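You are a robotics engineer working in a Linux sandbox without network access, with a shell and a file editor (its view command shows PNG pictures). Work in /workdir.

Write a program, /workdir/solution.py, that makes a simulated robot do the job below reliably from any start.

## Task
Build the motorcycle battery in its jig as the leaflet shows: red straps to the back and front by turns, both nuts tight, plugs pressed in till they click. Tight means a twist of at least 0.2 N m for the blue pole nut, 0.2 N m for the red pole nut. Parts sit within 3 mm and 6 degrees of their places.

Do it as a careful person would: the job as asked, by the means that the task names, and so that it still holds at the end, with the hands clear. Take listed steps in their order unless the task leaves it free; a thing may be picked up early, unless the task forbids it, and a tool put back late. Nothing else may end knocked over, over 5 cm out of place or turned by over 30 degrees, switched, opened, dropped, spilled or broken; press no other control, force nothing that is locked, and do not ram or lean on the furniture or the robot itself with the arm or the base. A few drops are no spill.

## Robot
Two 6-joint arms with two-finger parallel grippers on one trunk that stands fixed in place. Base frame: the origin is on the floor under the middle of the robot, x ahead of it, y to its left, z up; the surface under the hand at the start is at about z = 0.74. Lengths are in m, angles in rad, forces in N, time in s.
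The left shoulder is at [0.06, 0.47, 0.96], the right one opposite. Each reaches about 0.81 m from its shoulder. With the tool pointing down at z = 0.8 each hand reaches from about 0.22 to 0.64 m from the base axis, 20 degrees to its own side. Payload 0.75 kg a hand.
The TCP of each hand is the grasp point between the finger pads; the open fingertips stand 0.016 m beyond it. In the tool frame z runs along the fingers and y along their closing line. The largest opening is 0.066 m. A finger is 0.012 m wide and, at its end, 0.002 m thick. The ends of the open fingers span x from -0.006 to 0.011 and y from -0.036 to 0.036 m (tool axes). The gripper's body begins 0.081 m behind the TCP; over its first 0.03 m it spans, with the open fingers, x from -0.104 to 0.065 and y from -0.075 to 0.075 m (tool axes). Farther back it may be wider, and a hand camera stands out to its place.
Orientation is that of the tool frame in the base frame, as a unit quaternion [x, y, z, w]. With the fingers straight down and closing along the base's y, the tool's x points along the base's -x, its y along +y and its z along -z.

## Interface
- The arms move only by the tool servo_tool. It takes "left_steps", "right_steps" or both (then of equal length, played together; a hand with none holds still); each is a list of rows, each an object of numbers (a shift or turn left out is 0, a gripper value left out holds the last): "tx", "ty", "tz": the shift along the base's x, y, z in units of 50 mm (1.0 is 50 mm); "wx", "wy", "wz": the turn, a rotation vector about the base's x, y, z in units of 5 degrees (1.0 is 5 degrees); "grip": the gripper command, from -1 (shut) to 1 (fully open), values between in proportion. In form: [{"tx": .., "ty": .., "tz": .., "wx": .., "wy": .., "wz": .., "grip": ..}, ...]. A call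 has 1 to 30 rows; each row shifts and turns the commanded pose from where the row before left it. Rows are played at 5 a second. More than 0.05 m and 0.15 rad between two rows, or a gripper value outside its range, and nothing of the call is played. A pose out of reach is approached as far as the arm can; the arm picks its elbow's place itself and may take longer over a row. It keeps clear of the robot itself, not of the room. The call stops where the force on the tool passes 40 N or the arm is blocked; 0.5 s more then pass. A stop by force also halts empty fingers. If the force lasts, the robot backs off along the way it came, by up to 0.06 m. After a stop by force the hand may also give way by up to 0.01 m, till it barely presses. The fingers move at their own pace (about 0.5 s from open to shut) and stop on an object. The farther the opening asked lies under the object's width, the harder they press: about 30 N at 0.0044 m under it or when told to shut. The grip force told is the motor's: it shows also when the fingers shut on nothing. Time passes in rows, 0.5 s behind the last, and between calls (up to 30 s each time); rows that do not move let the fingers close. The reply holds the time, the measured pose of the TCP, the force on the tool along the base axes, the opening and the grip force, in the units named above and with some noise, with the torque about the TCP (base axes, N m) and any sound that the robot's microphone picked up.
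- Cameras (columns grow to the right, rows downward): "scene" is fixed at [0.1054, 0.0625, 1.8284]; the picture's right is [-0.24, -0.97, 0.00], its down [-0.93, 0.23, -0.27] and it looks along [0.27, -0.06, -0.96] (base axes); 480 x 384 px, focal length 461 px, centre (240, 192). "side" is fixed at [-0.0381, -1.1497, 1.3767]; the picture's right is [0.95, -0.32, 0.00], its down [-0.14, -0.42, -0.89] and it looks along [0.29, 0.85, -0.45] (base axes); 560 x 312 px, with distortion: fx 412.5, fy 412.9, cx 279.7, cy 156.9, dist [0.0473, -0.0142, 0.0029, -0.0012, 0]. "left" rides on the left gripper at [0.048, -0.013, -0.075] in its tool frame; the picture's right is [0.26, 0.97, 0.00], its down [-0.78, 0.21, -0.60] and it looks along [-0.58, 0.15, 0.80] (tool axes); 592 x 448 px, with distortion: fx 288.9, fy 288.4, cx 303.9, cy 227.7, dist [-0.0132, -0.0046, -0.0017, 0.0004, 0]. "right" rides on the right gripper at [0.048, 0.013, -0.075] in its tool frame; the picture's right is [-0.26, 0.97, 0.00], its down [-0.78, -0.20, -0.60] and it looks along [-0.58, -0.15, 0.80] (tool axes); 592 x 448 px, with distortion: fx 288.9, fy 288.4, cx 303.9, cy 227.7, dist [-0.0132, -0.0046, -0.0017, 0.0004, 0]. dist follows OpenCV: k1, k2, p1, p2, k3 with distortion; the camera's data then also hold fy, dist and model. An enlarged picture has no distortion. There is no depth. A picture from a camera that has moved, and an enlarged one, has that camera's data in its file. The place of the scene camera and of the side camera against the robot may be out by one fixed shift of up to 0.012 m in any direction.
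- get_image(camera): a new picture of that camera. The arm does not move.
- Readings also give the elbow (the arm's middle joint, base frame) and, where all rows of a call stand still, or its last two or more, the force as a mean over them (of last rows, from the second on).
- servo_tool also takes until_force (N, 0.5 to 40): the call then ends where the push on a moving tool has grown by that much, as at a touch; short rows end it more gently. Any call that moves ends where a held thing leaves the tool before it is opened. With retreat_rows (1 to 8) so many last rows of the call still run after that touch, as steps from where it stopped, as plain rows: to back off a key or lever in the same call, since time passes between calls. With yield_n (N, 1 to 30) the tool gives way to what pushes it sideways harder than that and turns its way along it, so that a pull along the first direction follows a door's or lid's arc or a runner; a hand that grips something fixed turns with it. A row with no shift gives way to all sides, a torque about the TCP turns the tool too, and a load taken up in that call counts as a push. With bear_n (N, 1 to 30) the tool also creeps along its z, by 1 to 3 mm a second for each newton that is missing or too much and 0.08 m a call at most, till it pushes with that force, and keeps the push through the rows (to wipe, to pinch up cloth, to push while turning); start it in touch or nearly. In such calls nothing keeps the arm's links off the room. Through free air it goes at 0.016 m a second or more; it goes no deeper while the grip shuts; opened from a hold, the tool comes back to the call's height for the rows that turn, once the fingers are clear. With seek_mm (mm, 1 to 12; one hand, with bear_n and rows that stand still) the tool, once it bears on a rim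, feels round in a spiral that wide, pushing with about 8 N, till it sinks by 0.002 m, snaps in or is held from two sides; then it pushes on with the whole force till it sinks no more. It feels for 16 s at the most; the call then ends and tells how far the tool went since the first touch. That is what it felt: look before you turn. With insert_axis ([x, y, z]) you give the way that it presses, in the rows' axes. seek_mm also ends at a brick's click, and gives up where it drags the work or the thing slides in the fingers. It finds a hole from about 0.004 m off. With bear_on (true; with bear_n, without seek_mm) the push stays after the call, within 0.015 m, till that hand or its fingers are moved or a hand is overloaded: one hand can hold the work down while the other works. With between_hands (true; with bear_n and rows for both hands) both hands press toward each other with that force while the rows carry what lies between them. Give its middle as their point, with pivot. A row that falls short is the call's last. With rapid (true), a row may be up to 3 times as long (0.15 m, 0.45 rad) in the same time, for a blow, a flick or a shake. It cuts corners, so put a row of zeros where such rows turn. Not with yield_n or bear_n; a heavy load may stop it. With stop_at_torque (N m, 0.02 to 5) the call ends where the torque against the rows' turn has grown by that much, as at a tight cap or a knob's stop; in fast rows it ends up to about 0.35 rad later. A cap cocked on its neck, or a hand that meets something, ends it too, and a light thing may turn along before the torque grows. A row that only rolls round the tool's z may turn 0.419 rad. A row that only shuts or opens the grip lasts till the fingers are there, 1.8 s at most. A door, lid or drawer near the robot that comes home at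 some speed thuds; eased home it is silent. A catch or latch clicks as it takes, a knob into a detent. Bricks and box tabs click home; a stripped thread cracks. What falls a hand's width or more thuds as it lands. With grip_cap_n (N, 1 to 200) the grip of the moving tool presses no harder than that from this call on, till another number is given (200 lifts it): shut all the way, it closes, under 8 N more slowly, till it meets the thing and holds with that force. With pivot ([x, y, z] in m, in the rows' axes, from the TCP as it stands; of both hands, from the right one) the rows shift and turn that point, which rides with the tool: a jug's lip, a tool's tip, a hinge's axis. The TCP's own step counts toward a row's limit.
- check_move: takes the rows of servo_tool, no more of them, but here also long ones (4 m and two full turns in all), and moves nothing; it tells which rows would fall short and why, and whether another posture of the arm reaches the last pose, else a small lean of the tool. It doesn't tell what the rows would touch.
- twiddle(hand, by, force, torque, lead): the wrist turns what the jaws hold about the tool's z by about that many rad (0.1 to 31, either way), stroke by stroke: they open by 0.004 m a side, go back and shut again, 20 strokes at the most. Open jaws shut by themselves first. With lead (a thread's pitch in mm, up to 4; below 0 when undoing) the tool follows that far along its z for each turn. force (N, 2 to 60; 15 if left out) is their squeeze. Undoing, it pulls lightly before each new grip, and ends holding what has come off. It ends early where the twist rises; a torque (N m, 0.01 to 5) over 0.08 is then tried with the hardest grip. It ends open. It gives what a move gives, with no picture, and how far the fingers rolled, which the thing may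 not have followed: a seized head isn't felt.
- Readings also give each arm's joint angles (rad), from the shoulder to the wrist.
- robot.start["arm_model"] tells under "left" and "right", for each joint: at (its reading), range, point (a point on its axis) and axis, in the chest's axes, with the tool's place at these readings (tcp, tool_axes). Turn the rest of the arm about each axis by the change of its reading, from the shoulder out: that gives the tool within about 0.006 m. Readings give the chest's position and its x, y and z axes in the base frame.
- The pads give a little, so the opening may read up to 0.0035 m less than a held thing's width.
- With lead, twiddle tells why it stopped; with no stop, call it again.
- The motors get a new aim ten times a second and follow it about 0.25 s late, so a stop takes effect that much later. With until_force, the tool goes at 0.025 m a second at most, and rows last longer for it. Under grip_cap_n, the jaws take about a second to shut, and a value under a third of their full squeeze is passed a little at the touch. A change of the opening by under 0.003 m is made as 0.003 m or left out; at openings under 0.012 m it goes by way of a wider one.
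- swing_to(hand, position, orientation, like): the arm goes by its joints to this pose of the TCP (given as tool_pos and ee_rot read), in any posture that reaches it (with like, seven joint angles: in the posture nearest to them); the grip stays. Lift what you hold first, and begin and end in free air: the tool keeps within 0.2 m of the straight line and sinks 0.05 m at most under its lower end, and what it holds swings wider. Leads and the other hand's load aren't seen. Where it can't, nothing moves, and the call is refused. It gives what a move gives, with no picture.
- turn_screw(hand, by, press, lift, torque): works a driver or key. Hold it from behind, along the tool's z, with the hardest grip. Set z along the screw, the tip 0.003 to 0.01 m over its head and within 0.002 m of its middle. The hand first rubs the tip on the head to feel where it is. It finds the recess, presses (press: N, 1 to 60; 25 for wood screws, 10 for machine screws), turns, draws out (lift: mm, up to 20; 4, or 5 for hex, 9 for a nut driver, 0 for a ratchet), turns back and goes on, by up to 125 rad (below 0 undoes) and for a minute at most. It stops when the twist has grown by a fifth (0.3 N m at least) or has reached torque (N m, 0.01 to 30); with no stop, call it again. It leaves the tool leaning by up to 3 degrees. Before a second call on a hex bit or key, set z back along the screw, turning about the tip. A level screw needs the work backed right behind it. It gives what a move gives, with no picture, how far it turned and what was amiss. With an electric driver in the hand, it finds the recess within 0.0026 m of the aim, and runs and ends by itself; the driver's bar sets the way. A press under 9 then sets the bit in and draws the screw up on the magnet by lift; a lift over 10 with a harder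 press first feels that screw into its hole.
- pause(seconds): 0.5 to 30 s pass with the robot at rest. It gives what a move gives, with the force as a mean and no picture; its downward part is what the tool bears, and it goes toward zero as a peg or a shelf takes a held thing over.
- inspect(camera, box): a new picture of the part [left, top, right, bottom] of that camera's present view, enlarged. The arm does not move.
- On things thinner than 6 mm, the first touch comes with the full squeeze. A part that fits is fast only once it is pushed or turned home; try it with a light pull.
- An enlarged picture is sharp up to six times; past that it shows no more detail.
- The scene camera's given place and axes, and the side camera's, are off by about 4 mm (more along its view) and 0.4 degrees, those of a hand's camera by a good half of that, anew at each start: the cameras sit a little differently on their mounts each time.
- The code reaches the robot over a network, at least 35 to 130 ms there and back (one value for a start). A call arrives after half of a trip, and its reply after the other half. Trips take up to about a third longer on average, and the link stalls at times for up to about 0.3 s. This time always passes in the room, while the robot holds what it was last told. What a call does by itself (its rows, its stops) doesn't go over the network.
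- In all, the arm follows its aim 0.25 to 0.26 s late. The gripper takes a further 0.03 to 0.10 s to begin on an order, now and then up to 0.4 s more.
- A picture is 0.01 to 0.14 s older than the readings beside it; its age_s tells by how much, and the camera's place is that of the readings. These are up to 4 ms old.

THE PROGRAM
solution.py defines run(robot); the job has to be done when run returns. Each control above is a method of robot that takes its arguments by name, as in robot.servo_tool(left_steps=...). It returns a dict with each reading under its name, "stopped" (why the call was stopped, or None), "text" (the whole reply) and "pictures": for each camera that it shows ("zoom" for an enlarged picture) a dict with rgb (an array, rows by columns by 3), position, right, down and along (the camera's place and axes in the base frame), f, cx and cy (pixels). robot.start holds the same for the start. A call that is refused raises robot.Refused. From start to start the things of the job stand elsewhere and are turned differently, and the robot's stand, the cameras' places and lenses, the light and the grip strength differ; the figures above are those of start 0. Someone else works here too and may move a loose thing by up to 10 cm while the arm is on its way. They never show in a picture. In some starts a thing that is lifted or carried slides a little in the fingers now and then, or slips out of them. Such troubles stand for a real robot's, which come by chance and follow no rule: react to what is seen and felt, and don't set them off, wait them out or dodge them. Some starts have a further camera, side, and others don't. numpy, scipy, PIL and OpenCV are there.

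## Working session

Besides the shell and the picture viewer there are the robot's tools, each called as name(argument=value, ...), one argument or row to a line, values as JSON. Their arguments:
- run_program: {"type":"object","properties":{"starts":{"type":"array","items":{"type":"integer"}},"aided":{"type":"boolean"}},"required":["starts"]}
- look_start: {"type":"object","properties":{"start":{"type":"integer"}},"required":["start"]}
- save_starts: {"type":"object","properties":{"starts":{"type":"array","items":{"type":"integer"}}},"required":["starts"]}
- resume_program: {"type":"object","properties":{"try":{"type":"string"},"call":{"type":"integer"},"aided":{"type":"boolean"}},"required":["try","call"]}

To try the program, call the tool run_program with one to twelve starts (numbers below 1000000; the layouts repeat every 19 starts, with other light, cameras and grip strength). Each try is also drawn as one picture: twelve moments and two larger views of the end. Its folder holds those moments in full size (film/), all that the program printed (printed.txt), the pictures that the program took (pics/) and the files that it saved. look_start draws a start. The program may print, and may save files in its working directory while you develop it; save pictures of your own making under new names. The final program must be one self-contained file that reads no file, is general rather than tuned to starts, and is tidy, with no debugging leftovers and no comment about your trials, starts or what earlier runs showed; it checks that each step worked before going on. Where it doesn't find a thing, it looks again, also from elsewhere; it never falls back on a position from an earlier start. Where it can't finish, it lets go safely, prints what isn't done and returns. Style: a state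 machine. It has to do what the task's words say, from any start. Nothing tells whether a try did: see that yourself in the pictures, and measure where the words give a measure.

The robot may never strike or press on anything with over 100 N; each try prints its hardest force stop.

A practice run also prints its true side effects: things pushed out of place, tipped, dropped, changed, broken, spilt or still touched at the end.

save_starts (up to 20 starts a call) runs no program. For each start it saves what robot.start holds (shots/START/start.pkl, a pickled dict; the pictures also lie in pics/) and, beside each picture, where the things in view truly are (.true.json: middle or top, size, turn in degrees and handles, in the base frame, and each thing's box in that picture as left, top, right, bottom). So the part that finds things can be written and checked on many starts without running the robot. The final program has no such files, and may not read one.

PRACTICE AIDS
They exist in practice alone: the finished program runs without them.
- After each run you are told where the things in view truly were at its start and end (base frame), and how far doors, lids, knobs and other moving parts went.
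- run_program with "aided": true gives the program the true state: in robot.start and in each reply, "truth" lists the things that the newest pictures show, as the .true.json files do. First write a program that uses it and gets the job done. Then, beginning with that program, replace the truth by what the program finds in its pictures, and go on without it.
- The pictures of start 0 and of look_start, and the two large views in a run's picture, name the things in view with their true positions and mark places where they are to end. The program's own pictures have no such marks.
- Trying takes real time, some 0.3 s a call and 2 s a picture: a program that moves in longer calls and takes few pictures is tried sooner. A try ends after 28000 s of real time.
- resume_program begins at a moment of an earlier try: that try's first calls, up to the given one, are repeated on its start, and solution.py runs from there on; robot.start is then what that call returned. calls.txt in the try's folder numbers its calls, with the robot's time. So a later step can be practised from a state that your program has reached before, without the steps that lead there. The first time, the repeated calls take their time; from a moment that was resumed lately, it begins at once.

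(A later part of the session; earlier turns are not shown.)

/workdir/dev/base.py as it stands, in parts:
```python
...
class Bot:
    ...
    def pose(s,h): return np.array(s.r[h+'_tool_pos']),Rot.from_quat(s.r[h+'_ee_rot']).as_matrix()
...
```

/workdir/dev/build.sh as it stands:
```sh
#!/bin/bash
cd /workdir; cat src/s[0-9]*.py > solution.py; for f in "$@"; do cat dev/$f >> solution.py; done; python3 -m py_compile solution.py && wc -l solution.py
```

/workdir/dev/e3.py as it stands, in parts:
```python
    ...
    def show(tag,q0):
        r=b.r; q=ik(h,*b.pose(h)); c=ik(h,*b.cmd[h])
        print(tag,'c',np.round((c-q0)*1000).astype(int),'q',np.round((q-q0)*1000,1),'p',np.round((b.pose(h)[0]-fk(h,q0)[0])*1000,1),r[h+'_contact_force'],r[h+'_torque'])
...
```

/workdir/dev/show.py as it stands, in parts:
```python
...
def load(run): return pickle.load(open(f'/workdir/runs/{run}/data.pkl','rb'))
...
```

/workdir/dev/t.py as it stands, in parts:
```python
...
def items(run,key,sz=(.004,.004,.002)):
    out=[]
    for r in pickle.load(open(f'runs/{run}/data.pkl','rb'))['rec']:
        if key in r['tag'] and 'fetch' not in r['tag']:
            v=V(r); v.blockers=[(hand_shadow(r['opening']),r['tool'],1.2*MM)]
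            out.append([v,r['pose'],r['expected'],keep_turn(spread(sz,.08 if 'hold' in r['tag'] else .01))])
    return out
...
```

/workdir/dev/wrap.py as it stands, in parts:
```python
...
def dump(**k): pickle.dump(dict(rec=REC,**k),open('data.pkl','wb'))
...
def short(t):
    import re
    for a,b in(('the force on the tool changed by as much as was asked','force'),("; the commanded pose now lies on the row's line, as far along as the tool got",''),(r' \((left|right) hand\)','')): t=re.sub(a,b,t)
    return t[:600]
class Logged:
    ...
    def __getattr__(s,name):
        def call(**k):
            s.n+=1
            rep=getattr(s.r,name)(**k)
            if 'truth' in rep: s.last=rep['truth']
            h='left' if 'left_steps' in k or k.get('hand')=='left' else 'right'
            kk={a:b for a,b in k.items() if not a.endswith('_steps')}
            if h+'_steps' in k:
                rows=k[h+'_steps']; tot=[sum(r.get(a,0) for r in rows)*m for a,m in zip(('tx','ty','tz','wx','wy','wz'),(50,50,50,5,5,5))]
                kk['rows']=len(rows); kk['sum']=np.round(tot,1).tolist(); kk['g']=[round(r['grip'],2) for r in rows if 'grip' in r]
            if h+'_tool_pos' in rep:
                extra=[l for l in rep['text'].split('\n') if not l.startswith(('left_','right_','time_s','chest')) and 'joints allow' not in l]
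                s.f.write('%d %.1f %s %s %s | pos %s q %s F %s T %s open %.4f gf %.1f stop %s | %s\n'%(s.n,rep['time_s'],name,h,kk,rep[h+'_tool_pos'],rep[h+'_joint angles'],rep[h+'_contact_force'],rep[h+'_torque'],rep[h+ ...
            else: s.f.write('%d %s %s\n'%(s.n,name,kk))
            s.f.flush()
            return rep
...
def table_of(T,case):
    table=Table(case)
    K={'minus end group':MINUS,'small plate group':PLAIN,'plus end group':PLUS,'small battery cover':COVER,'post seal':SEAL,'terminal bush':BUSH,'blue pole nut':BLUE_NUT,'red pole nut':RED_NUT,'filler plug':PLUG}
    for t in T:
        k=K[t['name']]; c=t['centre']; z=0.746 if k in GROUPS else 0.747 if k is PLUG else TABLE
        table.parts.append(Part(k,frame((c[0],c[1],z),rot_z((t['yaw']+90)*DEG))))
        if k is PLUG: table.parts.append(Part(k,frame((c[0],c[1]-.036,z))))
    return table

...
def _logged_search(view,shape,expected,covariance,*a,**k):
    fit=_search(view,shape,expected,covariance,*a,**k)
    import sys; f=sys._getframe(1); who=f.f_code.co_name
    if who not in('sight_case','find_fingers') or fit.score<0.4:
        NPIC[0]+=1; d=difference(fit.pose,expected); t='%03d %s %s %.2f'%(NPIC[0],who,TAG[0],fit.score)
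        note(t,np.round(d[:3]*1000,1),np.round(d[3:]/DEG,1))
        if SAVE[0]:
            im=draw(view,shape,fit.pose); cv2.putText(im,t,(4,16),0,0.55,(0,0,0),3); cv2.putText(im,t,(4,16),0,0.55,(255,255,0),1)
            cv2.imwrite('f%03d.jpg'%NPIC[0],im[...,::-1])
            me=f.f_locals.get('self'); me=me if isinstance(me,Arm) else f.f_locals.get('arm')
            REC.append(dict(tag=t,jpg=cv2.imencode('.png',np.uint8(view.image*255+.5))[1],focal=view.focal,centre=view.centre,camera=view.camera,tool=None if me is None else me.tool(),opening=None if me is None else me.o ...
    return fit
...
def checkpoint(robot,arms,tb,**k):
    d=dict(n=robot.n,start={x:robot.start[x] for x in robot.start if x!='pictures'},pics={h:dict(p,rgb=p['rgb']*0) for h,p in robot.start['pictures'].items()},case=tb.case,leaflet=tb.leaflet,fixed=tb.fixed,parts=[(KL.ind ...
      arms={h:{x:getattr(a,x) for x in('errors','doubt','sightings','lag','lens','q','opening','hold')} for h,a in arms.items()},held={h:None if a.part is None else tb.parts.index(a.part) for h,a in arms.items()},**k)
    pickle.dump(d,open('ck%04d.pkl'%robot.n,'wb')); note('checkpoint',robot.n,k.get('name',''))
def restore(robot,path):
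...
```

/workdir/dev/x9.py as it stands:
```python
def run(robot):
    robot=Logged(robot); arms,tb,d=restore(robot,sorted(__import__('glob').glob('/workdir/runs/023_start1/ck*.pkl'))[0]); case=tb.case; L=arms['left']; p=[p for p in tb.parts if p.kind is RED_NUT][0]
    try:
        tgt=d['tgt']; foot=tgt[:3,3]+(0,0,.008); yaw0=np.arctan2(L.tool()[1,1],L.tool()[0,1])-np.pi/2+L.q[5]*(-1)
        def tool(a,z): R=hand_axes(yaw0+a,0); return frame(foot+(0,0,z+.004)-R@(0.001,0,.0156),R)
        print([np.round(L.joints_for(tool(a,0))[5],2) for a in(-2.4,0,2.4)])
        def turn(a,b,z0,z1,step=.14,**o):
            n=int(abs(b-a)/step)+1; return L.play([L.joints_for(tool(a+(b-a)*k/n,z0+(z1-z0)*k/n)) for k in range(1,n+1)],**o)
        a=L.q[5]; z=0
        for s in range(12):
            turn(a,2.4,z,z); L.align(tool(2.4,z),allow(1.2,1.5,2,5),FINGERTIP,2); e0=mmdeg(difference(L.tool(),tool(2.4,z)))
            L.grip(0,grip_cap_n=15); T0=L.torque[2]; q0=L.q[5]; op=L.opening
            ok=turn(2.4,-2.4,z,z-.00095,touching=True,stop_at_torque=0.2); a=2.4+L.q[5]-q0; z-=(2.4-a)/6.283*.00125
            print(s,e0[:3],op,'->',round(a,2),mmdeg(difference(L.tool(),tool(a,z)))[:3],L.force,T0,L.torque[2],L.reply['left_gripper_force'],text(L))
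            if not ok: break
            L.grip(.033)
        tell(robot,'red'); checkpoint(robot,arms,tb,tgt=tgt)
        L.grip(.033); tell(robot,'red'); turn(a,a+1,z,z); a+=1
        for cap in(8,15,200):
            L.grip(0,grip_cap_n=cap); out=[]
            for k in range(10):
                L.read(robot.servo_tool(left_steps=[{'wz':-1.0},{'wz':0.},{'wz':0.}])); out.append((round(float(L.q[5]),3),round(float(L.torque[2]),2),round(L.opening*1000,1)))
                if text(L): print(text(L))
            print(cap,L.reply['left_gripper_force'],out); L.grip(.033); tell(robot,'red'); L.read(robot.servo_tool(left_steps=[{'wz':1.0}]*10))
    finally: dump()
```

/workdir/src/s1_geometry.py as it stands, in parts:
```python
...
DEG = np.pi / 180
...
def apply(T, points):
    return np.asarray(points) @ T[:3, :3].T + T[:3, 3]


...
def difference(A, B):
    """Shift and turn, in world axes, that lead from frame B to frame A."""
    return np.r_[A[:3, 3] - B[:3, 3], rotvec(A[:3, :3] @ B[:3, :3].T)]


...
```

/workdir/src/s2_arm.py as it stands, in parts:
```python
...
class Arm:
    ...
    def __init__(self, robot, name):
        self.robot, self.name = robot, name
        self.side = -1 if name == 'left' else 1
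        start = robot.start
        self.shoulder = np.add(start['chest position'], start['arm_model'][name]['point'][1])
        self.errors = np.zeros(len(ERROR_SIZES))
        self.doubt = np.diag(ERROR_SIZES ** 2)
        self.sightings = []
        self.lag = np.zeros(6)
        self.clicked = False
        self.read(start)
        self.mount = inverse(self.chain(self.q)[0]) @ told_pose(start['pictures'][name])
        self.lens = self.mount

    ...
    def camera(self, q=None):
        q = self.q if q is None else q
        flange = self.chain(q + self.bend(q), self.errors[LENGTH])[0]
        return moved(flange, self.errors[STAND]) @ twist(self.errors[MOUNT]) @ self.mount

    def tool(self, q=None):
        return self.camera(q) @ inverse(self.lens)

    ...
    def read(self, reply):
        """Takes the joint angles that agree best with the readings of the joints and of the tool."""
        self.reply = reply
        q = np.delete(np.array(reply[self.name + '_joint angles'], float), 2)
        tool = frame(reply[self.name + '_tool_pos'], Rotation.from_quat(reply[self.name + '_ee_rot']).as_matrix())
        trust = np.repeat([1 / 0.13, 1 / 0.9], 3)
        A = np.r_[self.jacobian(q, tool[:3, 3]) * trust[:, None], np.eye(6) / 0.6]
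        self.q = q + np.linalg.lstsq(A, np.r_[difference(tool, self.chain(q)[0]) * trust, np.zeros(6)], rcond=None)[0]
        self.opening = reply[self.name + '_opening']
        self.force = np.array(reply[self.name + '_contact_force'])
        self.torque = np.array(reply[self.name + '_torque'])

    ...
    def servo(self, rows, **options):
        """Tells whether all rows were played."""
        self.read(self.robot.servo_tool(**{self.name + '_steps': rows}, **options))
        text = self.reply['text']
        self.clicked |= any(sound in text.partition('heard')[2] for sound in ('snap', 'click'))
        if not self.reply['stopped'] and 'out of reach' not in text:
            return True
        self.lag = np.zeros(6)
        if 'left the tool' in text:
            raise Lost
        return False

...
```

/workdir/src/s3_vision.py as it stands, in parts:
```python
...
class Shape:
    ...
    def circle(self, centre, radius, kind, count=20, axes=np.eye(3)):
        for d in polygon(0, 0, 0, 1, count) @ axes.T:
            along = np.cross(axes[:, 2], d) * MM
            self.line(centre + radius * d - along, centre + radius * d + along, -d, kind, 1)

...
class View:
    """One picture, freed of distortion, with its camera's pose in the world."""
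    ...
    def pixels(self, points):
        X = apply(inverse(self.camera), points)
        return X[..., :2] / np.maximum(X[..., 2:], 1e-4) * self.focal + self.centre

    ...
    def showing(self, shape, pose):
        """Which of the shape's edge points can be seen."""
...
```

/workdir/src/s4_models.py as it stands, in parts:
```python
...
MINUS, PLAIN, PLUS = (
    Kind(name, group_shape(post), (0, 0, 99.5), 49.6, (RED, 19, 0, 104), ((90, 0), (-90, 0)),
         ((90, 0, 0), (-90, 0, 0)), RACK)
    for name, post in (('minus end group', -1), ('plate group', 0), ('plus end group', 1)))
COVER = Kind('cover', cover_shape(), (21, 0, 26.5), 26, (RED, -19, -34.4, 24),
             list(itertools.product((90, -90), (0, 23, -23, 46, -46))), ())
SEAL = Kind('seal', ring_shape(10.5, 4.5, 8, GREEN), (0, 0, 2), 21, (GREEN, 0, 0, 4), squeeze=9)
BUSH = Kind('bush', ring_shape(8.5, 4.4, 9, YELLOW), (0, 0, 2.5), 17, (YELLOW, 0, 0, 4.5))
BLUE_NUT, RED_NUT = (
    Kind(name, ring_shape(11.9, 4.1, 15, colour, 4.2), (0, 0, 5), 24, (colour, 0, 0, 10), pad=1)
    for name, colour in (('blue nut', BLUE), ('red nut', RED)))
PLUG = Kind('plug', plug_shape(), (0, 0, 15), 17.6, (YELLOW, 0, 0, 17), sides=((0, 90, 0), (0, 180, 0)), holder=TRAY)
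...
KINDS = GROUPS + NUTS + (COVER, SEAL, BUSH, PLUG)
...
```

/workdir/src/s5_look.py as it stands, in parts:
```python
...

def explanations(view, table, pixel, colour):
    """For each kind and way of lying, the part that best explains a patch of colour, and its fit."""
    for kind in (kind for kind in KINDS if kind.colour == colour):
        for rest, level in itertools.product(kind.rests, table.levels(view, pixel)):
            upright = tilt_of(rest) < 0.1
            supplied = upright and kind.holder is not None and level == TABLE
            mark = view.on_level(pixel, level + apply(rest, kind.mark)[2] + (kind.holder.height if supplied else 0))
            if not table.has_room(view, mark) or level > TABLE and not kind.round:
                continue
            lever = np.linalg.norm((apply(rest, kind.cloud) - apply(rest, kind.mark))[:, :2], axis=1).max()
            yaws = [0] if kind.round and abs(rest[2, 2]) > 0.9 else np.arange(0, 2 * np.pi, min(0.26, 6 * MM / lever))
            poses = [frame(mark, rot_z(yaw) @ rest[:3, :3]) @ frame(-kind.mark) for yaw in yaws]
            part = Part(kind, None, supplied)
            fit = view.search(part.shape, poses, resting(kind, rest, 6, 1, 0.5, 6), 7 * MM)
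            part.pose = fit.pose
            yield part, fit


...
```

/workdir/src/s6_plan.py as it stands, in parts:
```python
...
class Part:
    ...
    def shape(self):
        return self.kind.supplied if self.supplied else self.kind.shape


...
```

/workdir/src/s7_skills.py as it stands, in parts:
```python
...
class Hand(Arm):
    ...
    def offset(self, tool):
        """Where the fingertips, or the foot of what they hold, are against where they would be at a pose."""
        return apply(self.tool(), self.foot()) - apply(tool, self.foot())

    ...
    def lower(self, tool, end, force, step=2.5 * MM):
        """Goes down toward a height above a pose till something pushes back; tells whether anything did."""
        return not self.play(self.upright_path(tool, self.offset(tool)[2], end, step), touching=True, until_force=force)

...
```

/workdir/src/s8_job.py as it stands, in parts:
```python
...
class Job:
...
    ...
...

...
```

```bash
        """
        places = np.array(list(itertools.product(np.arange(-6, 6.1, 0.5), repeat=2))) * MM
        ray = unit((target - self.camera())[:2, 3])
        belief = np.exp(-((places @ ray / (1.7 * MM)) ** 2 + (places @ (ray[1], -ray[0]) / MM) ** 2) / 2)

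        def takes(place):
            return np.exp(-(np.linalg.norm(places - place, axis=-1) / step.catch) ** 4)

        inside = step.entry - step.depth
        if step.kind in NUTS:
            rim = step.entry + self.tap(moved(target, 4 * MM * unit(self.tool()[:3, 1] * (1, 1, 0))), step)[2] - step.entry
            inside = rim - 1.4 * MM
        for attempt in range(6):
            if attempt or step.kind in NUTS:
                self.lift(5 * MM, 3 * MM)
                self.inspect_hold()
            aim = places[np.argmax(takes(places[:, None]) @ belief)]
            reached = self.tap(moved(target, (*aim, 0)), step)
            if reached[2] < inside:
                return True
            belief *= 1 - 0.9 * takes(aim + reached[:2])
            if step.kind in NUTS:
                inside = max(inside, reached[2] - 1.4 * MM)
        return False

    def push_home(self, target, forces):
        """Lowers a part that has gone in till it sits; gives its height over the target."""
        tool = target @ inverse(self.hold)
        for force in forces:
            tool = moved(tool, self.offset(tool) * (0.5, 0.5, 0))
            self.lower(tool, -5 * MM, force, 4 * MM if self.offset(tool)[2] > 0.03 else 1.5 * MM)
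            if self.clicked if self.part.kind is PLUG else self.offset(tool)[2] < 2.5 * MM:
                break
        return self.offset(tool)[2]

    def press(self, point):
        """Presses down on a point with the shut fingertips till there is a click."""
        R = self.tool()[:3, :3]
        corner = FINGERTIP - (5 * MM * np.sign(R[2, 0]) if abs(R[2, 0]) > 0.15 else 0, 0, 0)
        tool = frame(point - R @ corner, R)
        self.grip(0, grip_cap_n=15)
        self.go(raised(tool, 0.008), 0.008)
        self.align(raised(tool, 0.008), allow(1.5, 3, 3, 5), FINGERTIP, 3)
        for force in (16, 28):
            if not self.clicked:
                self.lower(tool, -8 * MM, force, 1.5 * MM)
        self.lift(0.03)

    def screw_on(self, nut, lean, first, last, height):
        """Turns a nut that stands so high over its seat, stroke by stroke; tells whether it got tight."""
        seat = raised(nut.pose, -height)

        def grasp(turn, rise):
            return raised(seat, rise) @ nut.kind.grasp(turn, 0, lean)

        def arc(start, end, rise, sink=0.0):
            count = int(abs(end - start) / 0.135) + 1
            return [self.joints_for(grasp(start + (end - start) * k / count, rise - sink * k / count))
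                    for k in range(1, count + 1)]

        def turn_now(near):
            return near + difference(self.tool(), grasp(near, 0))[5]

        turn, turned = first, 0.0
        while turned < 2 * np.pi * (height / PITCH + 4):
            rise = max(height - turned / (2 * np.pi) * PITCH, 0)
            self.play(arc(turn, first, rise))
            self.align(grasp(first, rise), allow(1.2, 2, 2, 5), nut.kind.pad, 2)
            self.grip(0, grip_cap_n=30)
            if self.opening < nut.kind.width - 4 * MM:
                return False
            before = self.q[5]
            free = self.play(arc(first, last, rise, (first - last) / (2 * np.pi) * PITCH), True, stop_at_torque=0.2)
            turn = last if free else turn_now(first - min(abs(self.q[5] - before), first - last))
            turned += first - turn
            while not free and turn > last:
                self.servo([{'wz': -0.6}, {}, {}], pivot=(seat - self.tool())[:3, 3].tolist())
                turn -= 0.6 * 5 * DEG
                if self.torque @ self.tool()[:3, 2] / self.tool()[2, 2] > TIGHT:
                    self.grip(nut.kind.width + 9 * MM)
                    return True
            self.grip(nut.kind.width + 9 * MM)
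        return False
EOF
cat > src/s8_job.py <<'EOF'


# ---------------------------------------------------------------- the job

class State(enum.Enum):
    FIND_FIXTURES = enum.auto()
    CALIBRATE = enum.auto()
    SURVEY = enum.auto()
    CHOOSE = enum.auto()
    PICK = enum.auto()
    SET_DOWN = enum.auto()
    FIT = enum.auto()
    CHECK = enum.auto()
    TIGHTEN = enum.auto()
    RECOVER = enum.auto()
    FINISH = enum.auto()
    END = enum.auto()


class Job:
    """Each state is the method of its name, which gives the next state."""

    SETBACKS = 8            # allowed for any one step

    def __init__(self, robot):
        self.hands = [Hand(robot, 'left'), Hand(robot, 'right')]
        self.scene = SceneCamera(robot)
        self.random = np.random.default_rng(0)
        self.steps = leaflet_steps(1)       # those still to do
        self.table = None
        self.last_seen = None               # where to begin looking for what is missing
        self.move = None
        self.target = None                  # the present step's seat, as the working hand sees it
        self.felt_home = False
        self.setbacks = 0

    def setback(self, what, state):
        print(f'{self.steps[0].name}: {what}')
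        self.setbacks += 1
        return state

    def missing(self):
        return (Counter(step.kind for step in self.steps)
                - Counter(part.kind for part in self.table.parts if not part.fitted))

    def forget(self, part):
        self.last_seen = part.pose[:3, 3]
        self.table.parts.remove(part)

    def make_way_for(self, hand):
        for other in self.hands:
            if other is not hand:
                other.park()

    def goal(self, part):
        step = self.steps[0]
        return Stance(self.table, part, self.table.case @ step.seat, step.entry + 5 * MM, 6 * MM)

    def seen_seat(self, hand):
        """The shift and turn by which the battery shows off its known place from where a hand is."""
        if self.steps[0].kind in GROUPS + (COVER,):
            return hand.register(self.table, CASE, self.table.case)
        return hand.register(self.table, COVER.shape, self.table.case @ COVER_SEAT)

    def step_done(self):
        self.move.part.pose, self.move.part.fitted = self.table.case @ self.steps.pop(0).seat, True
        self.setbacks = 0
        return State.CHOOSE

    # States

    def find_fixtures(self):
        case = leaflet = Fit(None, 0.0, -np.inf, None)
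        for sides in ((0.42, 0.42), (0.14, 0.42), (0.42, 0.14), (0.6, 0.6), (0.14, 0.14)):
            for hand, aside in zip(self.hands, sides):
                hand.park(aside)
            case = max(case, find_case(self.scene), key=lambda fit: fit.score)
            if case.score > 0.35:
                leaflet = max(leaflet, find_leaflet(self.scene, case.pose), key=lambda fit: fit.evidence)
            if case.score > 0.55 and leaflet.evidence > 25:
                break
        if case.score < 0.35 or leaflet.evidence < 10:
            print('The case or the leaflet was not found.')
            return State.FINISH
        self.table, self.last_seen = Table(case.pose, leaflet.pose), case.pose[:3, 3] - (0.03, 0, 0)
        self.steps = leaflet_steps(-1 if case.pose[1, 3] > 0 else 1)
        return State.CALIBRATE

    def calibrate(self):
        for hand in self.hands:
            self.make_way_for(hand)
            lenses = []
            for tool in itertools.islice(calibration_poses(hand, self.table.case, self.random), 16):
                hand.travel(tool)
                sight_case(hand, self.table.case)
                if sum(score > 0.6 for score, _ in lenses) < 3:
                    lenses.append(find_fingers(hand))
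                if len(hand.sightings) == 9:
                    break
            if len(hand.sightings) < 5:
                print(f'The {hand.name} hand does not find the case.')
                return State.FINISH
            best = [lens for _, lens in sorted(lenses, key=lambda pair: -pair[0])[:3]]
            hand.lens = best[0] @ twist(np.median([untwist(inverse(best[0]) @ lens) for lens in best], axis=0))
        return State.SURVEY

    def survey(self):
        poses = survey_poses(self.hands, self.table, self.last_seen, self.random)
        for count, (hand, tool) in enumerate(itertools.islice(poses, 14)):
            self.make_way_for(hand)
            hand.travel(tool)
            if hand.opening < MAX_OPENING - 3 * MM:
                hand.grip(MAX_OPENING)
            scan(hand, self.table, self.missing)
            if self.missing() and count % 7 == 6:
                scan(self.scene, self.table, self.missing)
            if not self.missing():
                break
        return State.CHOOSE

    def choose(self):
        if not self.steps or self.setbacks > self.SETBACKS:
            return State.FINISH
        parts = [part for part in self.table.parts if part.kind is self.steps[0].kind and not part.fitted]
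        if not parts:
            self.setbacks += 2
            return self.setback('no such part is in sight', State.SURVEY)
        self.move = plan(self.table, self.hands, parts, self.goal(parts[0]))
        if self.move.arm is None:
            for part in parts:
                self.forget(part)
            self.setbacks += 2
            return self.setback('no way to move the part', State.SURVEY)
        return State.PICK

    def pick(self):
        hand, part, grasp = self.move.arm, self.move.part, self.move.grasp
        self.make_way_for(hand)
        hand.rise()
        hand.grip(part.kind.width + 12 * MM)
        hand.approach(part.pose @ grasp, 0.04)
        fit = hand.locate(self.table, part)
        if fit.score < 0.38:
            self.forget(part)
            return self.setback('the part is not where it was', State.SURVEY)
        part.pose = fit.pose
        if Stance(self.table, part, part.pose).effort(hand, part.pose @ grasp, 0.15) == np.inf:
            return self.setback('the part needs another hold', State.CHOOSE)
        if not (hand.reach_down(part.pose @ grasp) and hand.close_on(part, grasp)):
            hand.grip(part.kind.width + 12 * MM)
            hand.lift(0.04)
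            part.failures.append((hand, self.move.lean))
            return self.setback('the fingers missed the part', State.CHOOSE)
        hand.lift(0.035)
        return State.FIT if self.move.last else State.SET_DOWN

    def set_down(self):
        """Stands the held part on the table: at the planned spot, or else wherever that is easiest."""
        hand, part = self.move.arm, self.move.part
        spot = None if self.move.last else Stance(self.table, part, self.move.target)
        if spot:
            hand.approach(spot.pose @ inverse(hand.hold), 0.04)
        hand.inspect_hold()
        if spot is None or spot.effort(hand, spot.pose @ inverse(hand.hold), 0.2) == np.inf:
            spot = min((spot for rest in part.kind.rests for spot in self.table.free_spots(part, rest, 18)),
                       key=lambda spot: spot.effort(hand, spot.pose @ inverse(hand.hold), 0.2) + 5 * tilt_of(spot.pose))
            hand.approach(spot.pose @ inverse(hand.hold), 0.04)
        tool = spot.pose @ inverse(hand.hold)
        hand.go(raised(tool, 0.01), 0.006)
        hand.align(raised(tool, 0.01), allow(3, 3, 1, 5), hand.foot(), 3)
        for _ in range(2):
            if hand.lower(tool, -6 * MM, 4, 1.5 * MM):
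                break
        hand.release()
        part.pose = moved(spot.pose, (part.pose - spot.pose)[:3, 3] * (1, 1, 0))
        return State.CHOOSE

    def fit(self):
        step, hand, part = self.steps[0], self.move.arm, self.move.part
        for attempt in range(3):
            height = step.entry + 0.028
            if attempt == 0:
                hand.approach(self.move.target @ inverse(hand.hold), height)
            else:
                hand.lift(0.025)
            hand.inspect_hold()
            if self.goal(part).effort(hand, self.move.target @ inverse(hand.hold), 0.25) == np.inf:
                return self.setback('the part has slid too far in the fingers', State.SET_DOWN)
            shown = self.seen_seat(hand)
            self.target = shown @ self.move.target
            if step.kind in NUTS + (SEAL, BUSH):
                self.target = moved(self.target, hand.post_shift(self.table, raised(self.target, step.entry)))
            hand.clicked = False
            if hand.enter(self.target, step):
                break
        else:
            hand.lift(0.025)
            part.failures.append((hand, self.move.lean))
            return self.setback('the part does not go in', State.SET_DOWN)
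        self.felt_home = False
        if step.kind not in NUTS:
            forces = (12, 20) if step.kind is PLUG else (6, 8)
            self.felt_home = hand.push_home(self.target, forces) < 3.5 * MM
        hand.release()
        if step.kind is PLUG and not hand.clicked:
            hand.press(apply(part.pose, 24 * MM * UP))
            hand.grip(0.04)
        return State.CHECK

    def check(self):
        """Looks whether the part sits at its seat, or a nut on the start of its thread."""
        step, hand, part = self.steps[0], self.move.arm, self.move.part
        view = hand.view_of(self.table, part.shape, part.pose, 0.012, [part] + [
            other for other in self.table.parts if other.kind in GROUPS and step.kind not in GROUPS])
        released = max((part.pose - self.target)[2, 3], 0)
        poses = [raised(self.target, h) for h in np.arange(0, released + 4 * MM, 4 * MM)]
        fit = view.search(part.shape, poses, resting(part.kind, self.target, 1.2, 3, 2, 1.5), 3 * MM)
        height = (fit.pose - self.target)[2, 3]
        if fit.score < 0.3 and not self.felt_home:
            self.forget(part)
            return self.setback('the part is not at its seat', State.SURVEY)
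        part.pose = raised(self.table.case @ step.seat, height)
        if step.kind in NUTS:
            return State.TIGHTEN
        if hand.clicked if step.kind is PLUG else self.felt_home or height < 2.5 * MM:
            return self.step_done()
        return self.setback('the part is not home', State.CHOOSE)

    def tighten(self):
        step, nut = self.steps[0], self.move.part
        stroke = best_stroke(self.table, self.hands, nut)
        if stroke is None:
            print('No hand can turn the nut.')
            return State.FINISH
        hand, lean, first, last = stroke
        self.make_way_for(hand)
        hand.rise()
        hand.grip(nut.kind.width + 9 * MM)
        hand.approach(nut.pose @ nut.kind.grasp(first, 0, lean), 0.035)
        seat = self.seen_seat(hand) @ self.table.case @ step.seat

        def find_nut():
            view = hand.view_of(self.table, nut.shape, raised(seat, 5 * MM), 0.01, self.table.parts)
            return view.search(nut.shape, [raised(seat, h * MM) for h in (8, 4, 0)],
                               resting(nut.kind, seat, 1.2, 2, 1.5, 1), 3 * MM)

        fit = find_nut()
        if fit.score < 0.3:
            self.forget(nut)
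            return self.setback('the nut is not on its post', State.SURVEY)
        height = (fit.pose - seat)[2, 3]
        nut.pose = frame(fit.pose[:3, 3], nut.pose[:3, :3])
        tight = hand.reach_down(nut.pose @ nut.kind.grasp(first, 0, lean)) and hand.screw_on(nut, lean, first, last, height)
        hand.grip(nut.kind.width + 9 * MM)
        hand.lift(0.035)
        seat = self.seen_seat(hand) @ self.table.case @ step.seat
        height = (find_nut().pose - seat)[2, 3]
        nut.pose = raised(self.table.case @ step.seat, height)
        if tight and height < 3.5 * MM:
            return self.step_done()
        return self.setback('the nut is not tight', State.CHOOSE if height > 6 * MM or self.setbacks > self.SETBACKS
                            else State.TIGHTEN)

    def recover(self):
        """After a part has slipped from the fingers, or a hand has been stopped on its way."""
        hand, part = self.move.arm, self.move.part
        if hand.part and hand.opening < part.kind.width / 2:
            part.pose, hand.part = hand.held_pose(), None
            self.forget(part)
            return self.setback('the part slipped from the fingers', State.SURVEY)
        part.failures.append((hand, self.move.lean))
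        self.move = self.move._replace(last=True)
        if hand.part and self.setbacks > self.SETBACKS + 2:
            hand.lower(hand.tool(), TABLE - hand.held_pose()[2, 3], 5)
            hand.release()
        return self.setback('the hand did not get there', State.SET_DOWN if hand.part else State.CHOOSE)

    def finish(self):
        for hand in sorted(self.hands, key=lambda hand: bool(hand.parked)):
            hand.park()
        print('Not done: ' + ', '.join(step.name for step in self.steps) if self.steps else 'The battery is built.')
        return State.END


def run(robot):
    job, state = Job(robot), State.FIND_FIXTURES
    while state is not State.END:
        try:
            state = getattr(job, state.name.lower())()
        except (Lost, Blocked):
            state = State.RECOVER
EOF
sed -i 's/^PITCH = 1.25 \* MM/PITCH = 1.25 * MM\nTIGHT = 0.33            # N m at the wrist, with a margin over what the leaflet asks/' src/s4_models.py
sed -i 's/rim = step.entry + self.tap(\(.*\))\[2\] - step.entry$/rim = self.tap(\1)[2]/' src/s7_skills.py; grep -n "rim = " src/s7_skills.py; dev/build.sh
```

```text
172:            rim = self.tap(moved(target, 4 * MM * unit(self.tool()[:3, 1] * (1, 1, 0))), step)[2]
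1806 solution.py
```

```bash
cd /workdir; cat > dev/w.py <<'EOF'

# ---- dev only
import pickle, time, sys, re, glob, traceback
np.set_printoptions(precision=4, suppress=True, linewidth=200)
REC=[]; NPIC=[0]; LOG=[None]; JOB=[None]
def note(*a):
    if LOG[0]: LOG[0].f.write('# '+' '.join(map(str,a))+'\n'); LOG[0].f.flush()
def mmdeg(d): return np.r_[np.round(d[:3]*1000,1),np.round(d[3:]/DEG,1)]
def draw(view,shape,pose):
    im=np.uint8(view.image*255); rows=shape.rows[view.showing(shape,pose)]
    for p in view.pixels(apply(pose,rows[:,:3])): cv2.circle(im,tuple(np.int32(np.round(p*16))),14,(255,0,255),-1,cv2.LINE_AA,4)
    return im
def short(t):
    for a,b in(('the force on the tool changed by as much as was asked','force'),("; the commanded pose now lies on the row's line, as far along as the tool got",''),(r' \((left|right) hand\)',''),('; the commanded pose is now the measured one','')): t=re.sub(a,b,t)
    return t[:400]
class Logged:
    def __init__(s,robot): s.r=robot; s.start=robot.start; s.Refused=robot.Refused; s.f=open('log.txt','w'); s.n=0; s.last=None; LOG[0]=s
    def __getattr__(s,name):
        def call(**k):
            s.n+=1
            rep=getattr(s.r,name)(**k)
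            if 'truth' in rep and rep.get('pictures'): s.last=rep['truth']
            h='left' if 'left_steps' in k or k.get('hand')=='left' else 'right'
            kk=' '.join('%s=%s'%(a[:7],b) for a,b in k.items() if not a.endswith('_steps') and a!='pivot')
            if h+'_steps' in k:
                rows=k[h+'_steps']; tot=[sum(r.get(a,0) for r in rows)*m for a,m in zip(('tx','ty','tz','wx','wy','wz'),(50,50,50,5,5,5))]
                kk+=' g%.2f'%rows[0]['grip'] if 'grip' in rows[0] else ' %dx%s'%(len(rows),np.round(tot,1).tolist())
                extra=short(' '.join(l for l in rep['text'].split('\n') if not l.startswith(('left_','right_','time_s','chest')) and 'joints allow' not in l))
                s.f.write('%d %.0f %s %s | %s F%s T%s o%.1f | %s | q%s\n'%(s.n,rep['time_s'],h[0],kk,np.round(np.array(rep[h+'_tool_pos'])*1000,1).tolist(),rep[h+'_contact_force'],rep[h+'_torque'][2],rep[h+'_opening']*1000,extra,rep[h+'_joint angles']))
                if 'thud' in extra or 'crack' in extra or 'out of reach' in extra or 'blocked' in extra or '40' in extra: print('  !',s.n,extra[:150])
            s.f.flush()
            return rep
        return call
NAMES={MINUS:'minus end group',PLAIN:'small plate group',PLUS:'plus end group',COVER:'small battery cover',SEAL:'post seal',BUSH:'terminal bush',BLUE_NUT:'blue pole nut',RED_NUT:'red pole nut',PLUG:'filler plug'}
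def true_of(kind,pose):
    T=[t for t in LOG[0].last or [] if t['name']==NAMES[kind]]; m=apply(pose,kind.middle)
    if not T: return ''
    t=min(T,key=lambda t:np.linalg.norm(t['centre']-m)); return 'true %s tilt %s off %s'%(t['centre'],t['tilt'],np.round((m-t['centre'])*1000))
_search=View.search
def _logged_search(view,shape,poses,covariance,*a,**k):
    fit=_search(view,shape,poses,covariance,*a,**k)
    f=sys._getframe(1); who=f.f_code.co_name
    if who=='<genexpr>': who=f.f_back.f_code.co_name
    if who=='explanations' or who in('sight_case','find_fingers') and fit.score>0.5: 
        if who!='explanations': note(who,'%.2f'%fit.score,mmdeg(difference(fit.pose,poses[0])))
        return fit
    kind=([q for q in KINDS if shape in(q.shape,q.supplied)]+[None])[0]
    NPIC[0]+=1; t='%03d %s %s %.2f %d'%(NPIC[0],who,kind.name if kind else '',fit.score,max(fit.evidence,-99))
    note(t,mmdeg(difference(fit.pose,poses[0])),true_of(kind,fit.pose) if kind else '')
    im=draw(view,shape,fit.pose); cv2.putText(im,t,(4,18),0,0.7,(0,0,0),4); cv2.putText(im,t,(4,18),0,0.7,(255,255,0),2)
    cv2.imwrite('f%03d.jpg'%NPIC[0],im[...,::-1],[1,80])
    if not hasattr(view,'jpg'): view.jpg=cv2.imencode('.jpg',np.uint8(view.image*255+.5),[1,97,cv2.IMWRITE_JPEG_SAMPLING_FACTOR,cv2.IMWRITE_JPEG_SAMPLING_FACTOR_444])[1]
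    hand=JOB[0].move.arm if JOB[0] and JOB[0].move and JOB[0].move.arm else None
    REC.append(dict(tag=t,jpg=view.jpg,focal=view.focal,centre=view.centre,camera=view.camera,tool=hand and hand.tool(),opening=hand and hand.opening,expected=poses[0],covariance=covariance,pose=fit.pose))
    return fit
View.search=_logged_search
def _wrap(cls,name,show):
    old=getattr(cls,name)
    def new(self,*a,**k):
        r=old(self,*a,**k); note(name,show(self,r,*a)); return r
    setattr(cls,name,new)
_wrap(Hand,'tap',lambda s,r,t,st:'%s aim %s entry %.1f'%(np.round(r*1000,1),np.round((t-JOB[0].target)[:2,3]*1000,1),st.entry*1000))
_wrap(Hand,'push_home',lambda s,r,*a:'%.1f %s'%(r*1000,s.clicked))
_wrap(Hand,'reach_down',lambda s,r,t:'%s %s'%(r,np.round(s.offset(t)*1000,1)))
_wrap(Hand,'screw_on',lambda s,r,n,l,a,b,h:'%s lean %d %.1f..%.1f h %.1f'%(r,l/DEG,a,b,h*1000))
class Saver(pickle.Pickler):
    def persistent_id(s,o): return 'robot' if isinstance(o,Logged) else o.name if isinstance(o,Kind) else None
    def reducer_override(s,o):
        if isinstance(o,type) and o.__module__ not in sys.modules or isinstance(o,type) and globals().get(o.__name__) is o and o.__name__ in('Job','Hand','SceneCamera','Table','Part','Step','Move','State'): return eval,('0#'+o.__name__,)
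        return NotImplemented
class Loader(pickle.Unpickler):
    def persistent_load(s,i): return LOG[0] if i=='robot' else [k for k in KINDS if k.name==i][0]
    def find_class(s,m,n): return (lambda t:globals()[t[2:]]) if n=='eval' else super().find_class(m,n)
def checkpoint(job,state):
    r=LOG[0]; start=dict(r.start,pictures={h:dict(p,rgb=np.broadcast_to(np.uint8(0),p['rgb'].shape).shape) for h,p in r.start['pictures'].items()})
    with open('ck%04d.pkl'%r.n,'wb') as f: Saver(f).dump((r.n,start,job,state.name))
def restore(path):
    n,start,job,name=Loader(open(path,'rb')).load()
    for p in start['pictures'].values(): p['rgb']=np.zeros(p['rgb'],np.uint8)
    if LOG[0]: LOG[0].n=n; LOG[0].start=start
    return job,State[name],start
RESUME=None; STOP=None
def run(robot):
    robot=Logged(robot); t0=time.time(); counts=Counter()
    job,state=restore(RESUME)[:2] if RESUME else (Job(robot),State.FIND_FIXTURES); JOB[0]=job
    try:
        while state is not State.END:
            if state in(State.CHOOSE,State.SURVEY,State.TIGHTEN,State.FIT,State.CALIBRATE): checkpoint(job,state)
            if STOP and STOP(job,state): break
            note('==',robot.n,state.name,job.steps[0].name if job.steps else '','%.0fs'%(time.time()-t0)); was=state; counts[state.name]+=1
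            try: state=getattr(job,state.name.lower())()
            except (Lost,Blocked) as e: note('raised',repr(e)); state=State.RECOVER
            if was is State.CHOOSE and state is State.PICK: m=job.move; note('move',m.arm.name,'lean %d cost %.1f'%(m.lean/DEG,m.cost),m.last,m.part.pose[:3,3],m.target[:3,3])
            if was is State.CALIBRATE:
                for a in job.hands: note(a.name,len(a.sightings),'rms',np.round(np.std([difference(c,a.camera(q)) for q,c,_ in a.sightings],0)*1000,2),np.round(a.lens[:3,3]*1000,1))
            if was is State.SURVEY: note('missing',{k.name:n for k,n in job.missing().items()})
    finally:
        pickle.dump(dict(rec=REC),open('data.pkl','wb')); print(dict(counts),'%.0f s'%(time.time()-t0))
_setback=Job.setback
def _logged_setback(s,what,state): note('SETBACK',what); print(LOG[0].n,end=' '); return _setback(s,what,state)
Job.setback=_logged_setback
EOF
dev/build.sh w.py; df -h /workdir | tail -1; du -sh runs
```

```text
1907 solution.py
/dev/vda        252G  2.5G   79G   4% /
959M	runs
```

run_program(
  starts=[0,1,8],
  aided=true,
)

```text
start 0: the program ran to its end; ended at 1922 s after 1053 calls; force stops 0; side effects: none; picture: runs/027_start0/film.png
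truly, at the start (base frame, m): minus end group middle [0.39, 0.302, 0.816], turned -90.0 degrees; small plate group middle [0.39, 0.41, 0.8], turned -90.0 degrees; small plate group middle [0.39, 0.23, 0.8], turned -90.0 degrees; small plate group middle [0.39, 0.338, 0.8], turned -90.0 degrees; small plate group middle [0.39, 0.266, 0.8], turned -90.0 degrees; plus end group middle [0.39, 0.374, 0.816], turned 90.0 degrees; small battery cover middle [0.424, -0.155, 0.758], turned -174.0 degrees; post seal middle [0.257, 0.112, 0.744], turned -129.0 degrees; terminal bush middle [0.246, -0.205, 0.744], turned 84.0 degrees; post seal middle [0.337, -0.44, 0.744], turned 69.0 degrees; terminal bush middle [0.519, 0.029, 0.744], turned -179.0 degrees; blue pole nut middle [0.377, -0.248, 0.747], turned 30.0 degrees; red pole nut middle [0.306, -0.234, 0.747], turned -73.0 degrees; filler plug middle [0.294, -0.313, 0.759], turned -90.0 degrees; filler plug middle [0.33, -0.313, 0.759], turned -90.0 degrees; filler plug middle [0.366, -0.313, 0.759], turned -90.0 degrees
truly, at the end (base frame, m): minus end group middle [0.411, 0.098, 0.823], turned -90.0 degrees; small plate group middle [0.411, 0.029, 0.806], turned 90.0 degrees; small plate group middle [0.41, 0.052, 0.806], turned -90.0 degrees; small plate group middle [0.411, 0.075, 0.806], turned 90.0 degrees; small plate group middle [0.41, 0.006, 0.806], turned -90.0 degrees; plus end group middle [0.41, -0.016, 0.823], turned 89.0 degrees; small battery cover middle [0.411, 0.041, 0.86], turned -90.0 degrees; post seal middle [0.391, 0.098, 0.87], turned 19.0 degrees; terminal bush middle [0.392, 0.098, 0.878], turned -48.0 degrees; post seal middle [0.392, -0.017, 0.87], turned -160.0 degrees; terminal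 bush middle [0.392, -0.017, 0.878], turned -169.0 degrees; blue pole nut middle [0.392, 0.098, 0.89], turned -93.0 degrees; red pole nut middle [0.391, -0.016, 0.89], turned 155.0 degrees; filler plug middle [0.432, 0.03, 0.879], turned -133.0 degrees; filler plug middle [0.432, 0.007, 0.879], turned 30.0 degrees; filler plug middle [0.432, -0.016, 0.879], turned -136.0 degrees
408 bush on the minus post: the fingers missed the part
413 bush on the minus post: the part is not where it was
  ! 503 heard: thud
505 blue nut on the minus post: the part is not at its seat
538 blue nut on the minus post: the part is not where it was
802 red nut on the plus post: the nut is not tight
855 plug in cell 6: the part is not home
943 plug in cell 4: the part is not home
The battery is built.
{'FIND_FIXTURES': 1, 'CALIBRATE': 1, 'SURVEY': 4, 'CHOOSE': 27, 'PICK': 26, 'FIT': 22, 'CHECK': 22, 'SET_DOWN': 1, 'TIGHTEN': 3, 'FINISH': 1} 1871 s

start 1: the program ran to its end; ended at 1102 s after 407 calls; force stops 0; side effects: none; picture: runs/027_start1/film.png
truly, at the start (base frame, m): minus end group middle [0.39, 0.402, 0.816], turned -90.0 degrees; small plate group middle [0.39, 0.51, 0.8], turned -90.0 degrees; small plate group middle [0.39, 0.33, 0.8], turned -90.0 degrees; small plate group middle [0.39, 0.438, 0.8], turned -90.0 degrees; small plate group middle [0.39, 0.366, 0.8], turned -90.0 degrees; plus end group middle [0.39, 0.474, 0.816], turned 90.0 degrees; small battery cover middle [0.44, -0.093, 0.758], turned 110.0 degrees; post seal middle [0.463, -0.219, 0.744], turned -83.0 degrees; terminal bush middle [0.35, -0.344, 0.744], turned 19.0 degrees; post seal middle [0.238, -0.145, 0.744], turned -172.0 degrees; terminal bush middle [0.31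, 0.114, 0.744], turned -156.0 degrees; blue pole nut middle [0.338, -0.092, 0.747], turned -84.0 degrees; red pole nut middle [0.24, -0.031, 0.747], turned -63.0 degrees; filler plug middle [0.294, -0.213, 0.759], turned -90.0 degrees; filler plug middle [0.33, -0.213, 0.759], turned -90.0 degrees; filler plug middle [0.366, -0.213, 0.759], turned -90.0 degrees
truly, at the end (base frame, m): minus end group middle [0.409, 0.198, 0.822], turned -90.0 degrees; small plate group middle [0.41, 0.128, 0.806], turned 91.0 degrees; small plate group middle [0.41, 0.152, 0.806], turned -89.0 degrees; small plate group middle [0.41, 0.174, 0.806], turned 90.0 degrees; small plate group middle [0.409, 0.106, 0.806], turned -89.0 degrees; plus end group middle [0.41, 0.082, 0.822], turned 90.0 degrees; small battery cover middle [0.323, 0.01, 0.762], turned 150.0 degrees; post seal middle [0.463, -0.219, 0.744], turned -83.0 degrees; terminal bush middle [0.35, -0.344, 0.744], turned 19.0 degrees; post seal middle [0.238, -0.145, 0.744], turned -172.0 degrees; terminal bush middle [0.31, 0.114, 0.744], turned -156.0 degrees; blue pole nut middle [0.338, -0.092, 0.747], turned -84.0 degrees; red pole nut middle [0.24, -0.031, 0.747], turned -63.0 degrees; filler plug middle [0.294, -0.213, 0.759], turned -90.0 degrees; filler plug middle [0.33, -0.213, 0.759], turned -90.0 degrees; filler plug middle [0.366, -0.213, 0.759], turned -90.0 degrees
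254 cover: the part is not where it was
283 cover: the part is not where it was
295 cover: the part is not where it was
351 cover: no such part is in sight
402 cover: no such part is in sight
Not done: cover, seal on the minus post, seal on the plus post, bush on the minus post, bush on the plus post, blue nut on the minus post, red nut on the plus post, plug in cell 6, plug in cell 5, plug in cell 4, plug in cell 3, plug in cell 2, plug in cell 1
{'FIND_FIXTURES': 1, 'CALIBRATE': 1, 'SURVEY': 6, 'CHOOSE': 13, 'PICK': 10, 'FIT': 6, 'CHECK': 6, 'SET_DOWN': 1, 'FINISH': 1} 1108 s

start 8: the program ran to its end; ended at 791 s after 305 calls; force stops 0; side effects: none; picture: runs/027_start8/film.png
truly, at the start (base frame, m): minus end group middle [0.54, 0.402, 0.816], turned -90.0 degrees; small plate group middle [0.54, 0.51, 0.8], turned -90.0 degrees; small plate group middle [0.54, 0.33, 0.8], turned -90.0 degrees; small plate group middle [0.54, 0.438, 0.8], turned -90.0 degrees; small plate group middle [0.54, 0.366, 0.8], turned -90.0 degrees; plus end group middle [0.54, 0.474, 0.816], turned 90.0 degrees; small battery cover middle [0.674, -0.129, 0.758], turned 59.0 degrees; post seal middle [0.46, 0.131, 0.744], turned 81.0 degrees; terminal bush middle [0.585, -0.299, 0.744], turned -150.0 degrees; post seal middle [0.461, -0.02, 0.744], turned -92.0 degrees; terminal bush middle [0.656, 0.198, 0.744], turned -22.0 degrees; blue pole nut middle [0.465, -0.076, 0.747], turned -82.0 degrees; red pole nut middle [0.394, -0.116, 0.747], turned -107.0 degrees; filler plug middle [0.444, -0.213, 0.759], turned -90.0 degrees; filler plug middle [0.48, -0.213, 0.759], turned -90.0 degrees; filler plug middle [0.516, -0.213, 0.759], turned -90.0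 degrees
truly, at the end (base frame, m): minus end group middle [0.555, 0.202, 0.826], turned -90.0 degrees; small plate group middle [0.54, 0.51, 0.8], turned -90.0 degrees; small plate group middle [0.54, 0.33, 0.8], turned -90.0 degrees; small plate group middle [0.54, 0.438, 0.8], turned -90.0 degrees; small plate group middle [0.54, 0.366, 0.8], turned -90.0 degrees; plus end group middle [0.54, 0.474, 0.816], turned 90.0 degrees; small battery cover middle [0.674, -0.129, 0.758], turned 59.0 degrees; post seal middle [0.46, 0.131, 0.744], turned 81.0 degrees; terminal bush middle [0.585, -0.299, 0.744], turned -150.0 degrees; post seal middle [0.461, -0.02, 0.744], turned -92.0 degrees; terminal bush middle [0.656, 0.198, 0.744], turned -22.0 degrees; blue pole nut middle [0.465, -0.076, 0.747], turned -82.0 degrees; red pole nut middle [0.394, -0.116, 0.747], turned -107.0 degrees; filler plug middle [0.444, -0.213, 0.759], turned -90.0 degrees; filler plug middle [0.48, -0.213, 0.759], turned -90.0 degrees; filler plug middle [0.516, -0.213, 0.759], turned -90.0 degrees
155 minus end group in cell 1: the part slipped from the fingers
157 minus end group in cell 1: the hand did not get there
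157 minus end group in cell 1: no such part is in sight
220 minus end group in cell 1: no such part is in sight
283 minus end group in cell 1: no such part is in sight
Not done: minus end group in cell 1, plate group in cell 3, plate group in cell 5, plate group in cell 2, plate group in cell 4, plus end group in cell 6, cover, seal on the minus post, seal on the plus post, bush on the minus post, bush on the plus post, blue nut on the minus post, red nut on the plus post, plug in cell 6, plug in cell 5, plug in cell 4, plug in cell 3, plug in cell 2, plug in cell 1
{'FIND_FIXTURES': 1, 'CALIBRATE': 1, 'SURVEY': 5, 'CHOOSE': 5, 'PICK': 1, 'FIT': 1, 'RECOVER': 2, 'FINISH': 1} 830 s
```

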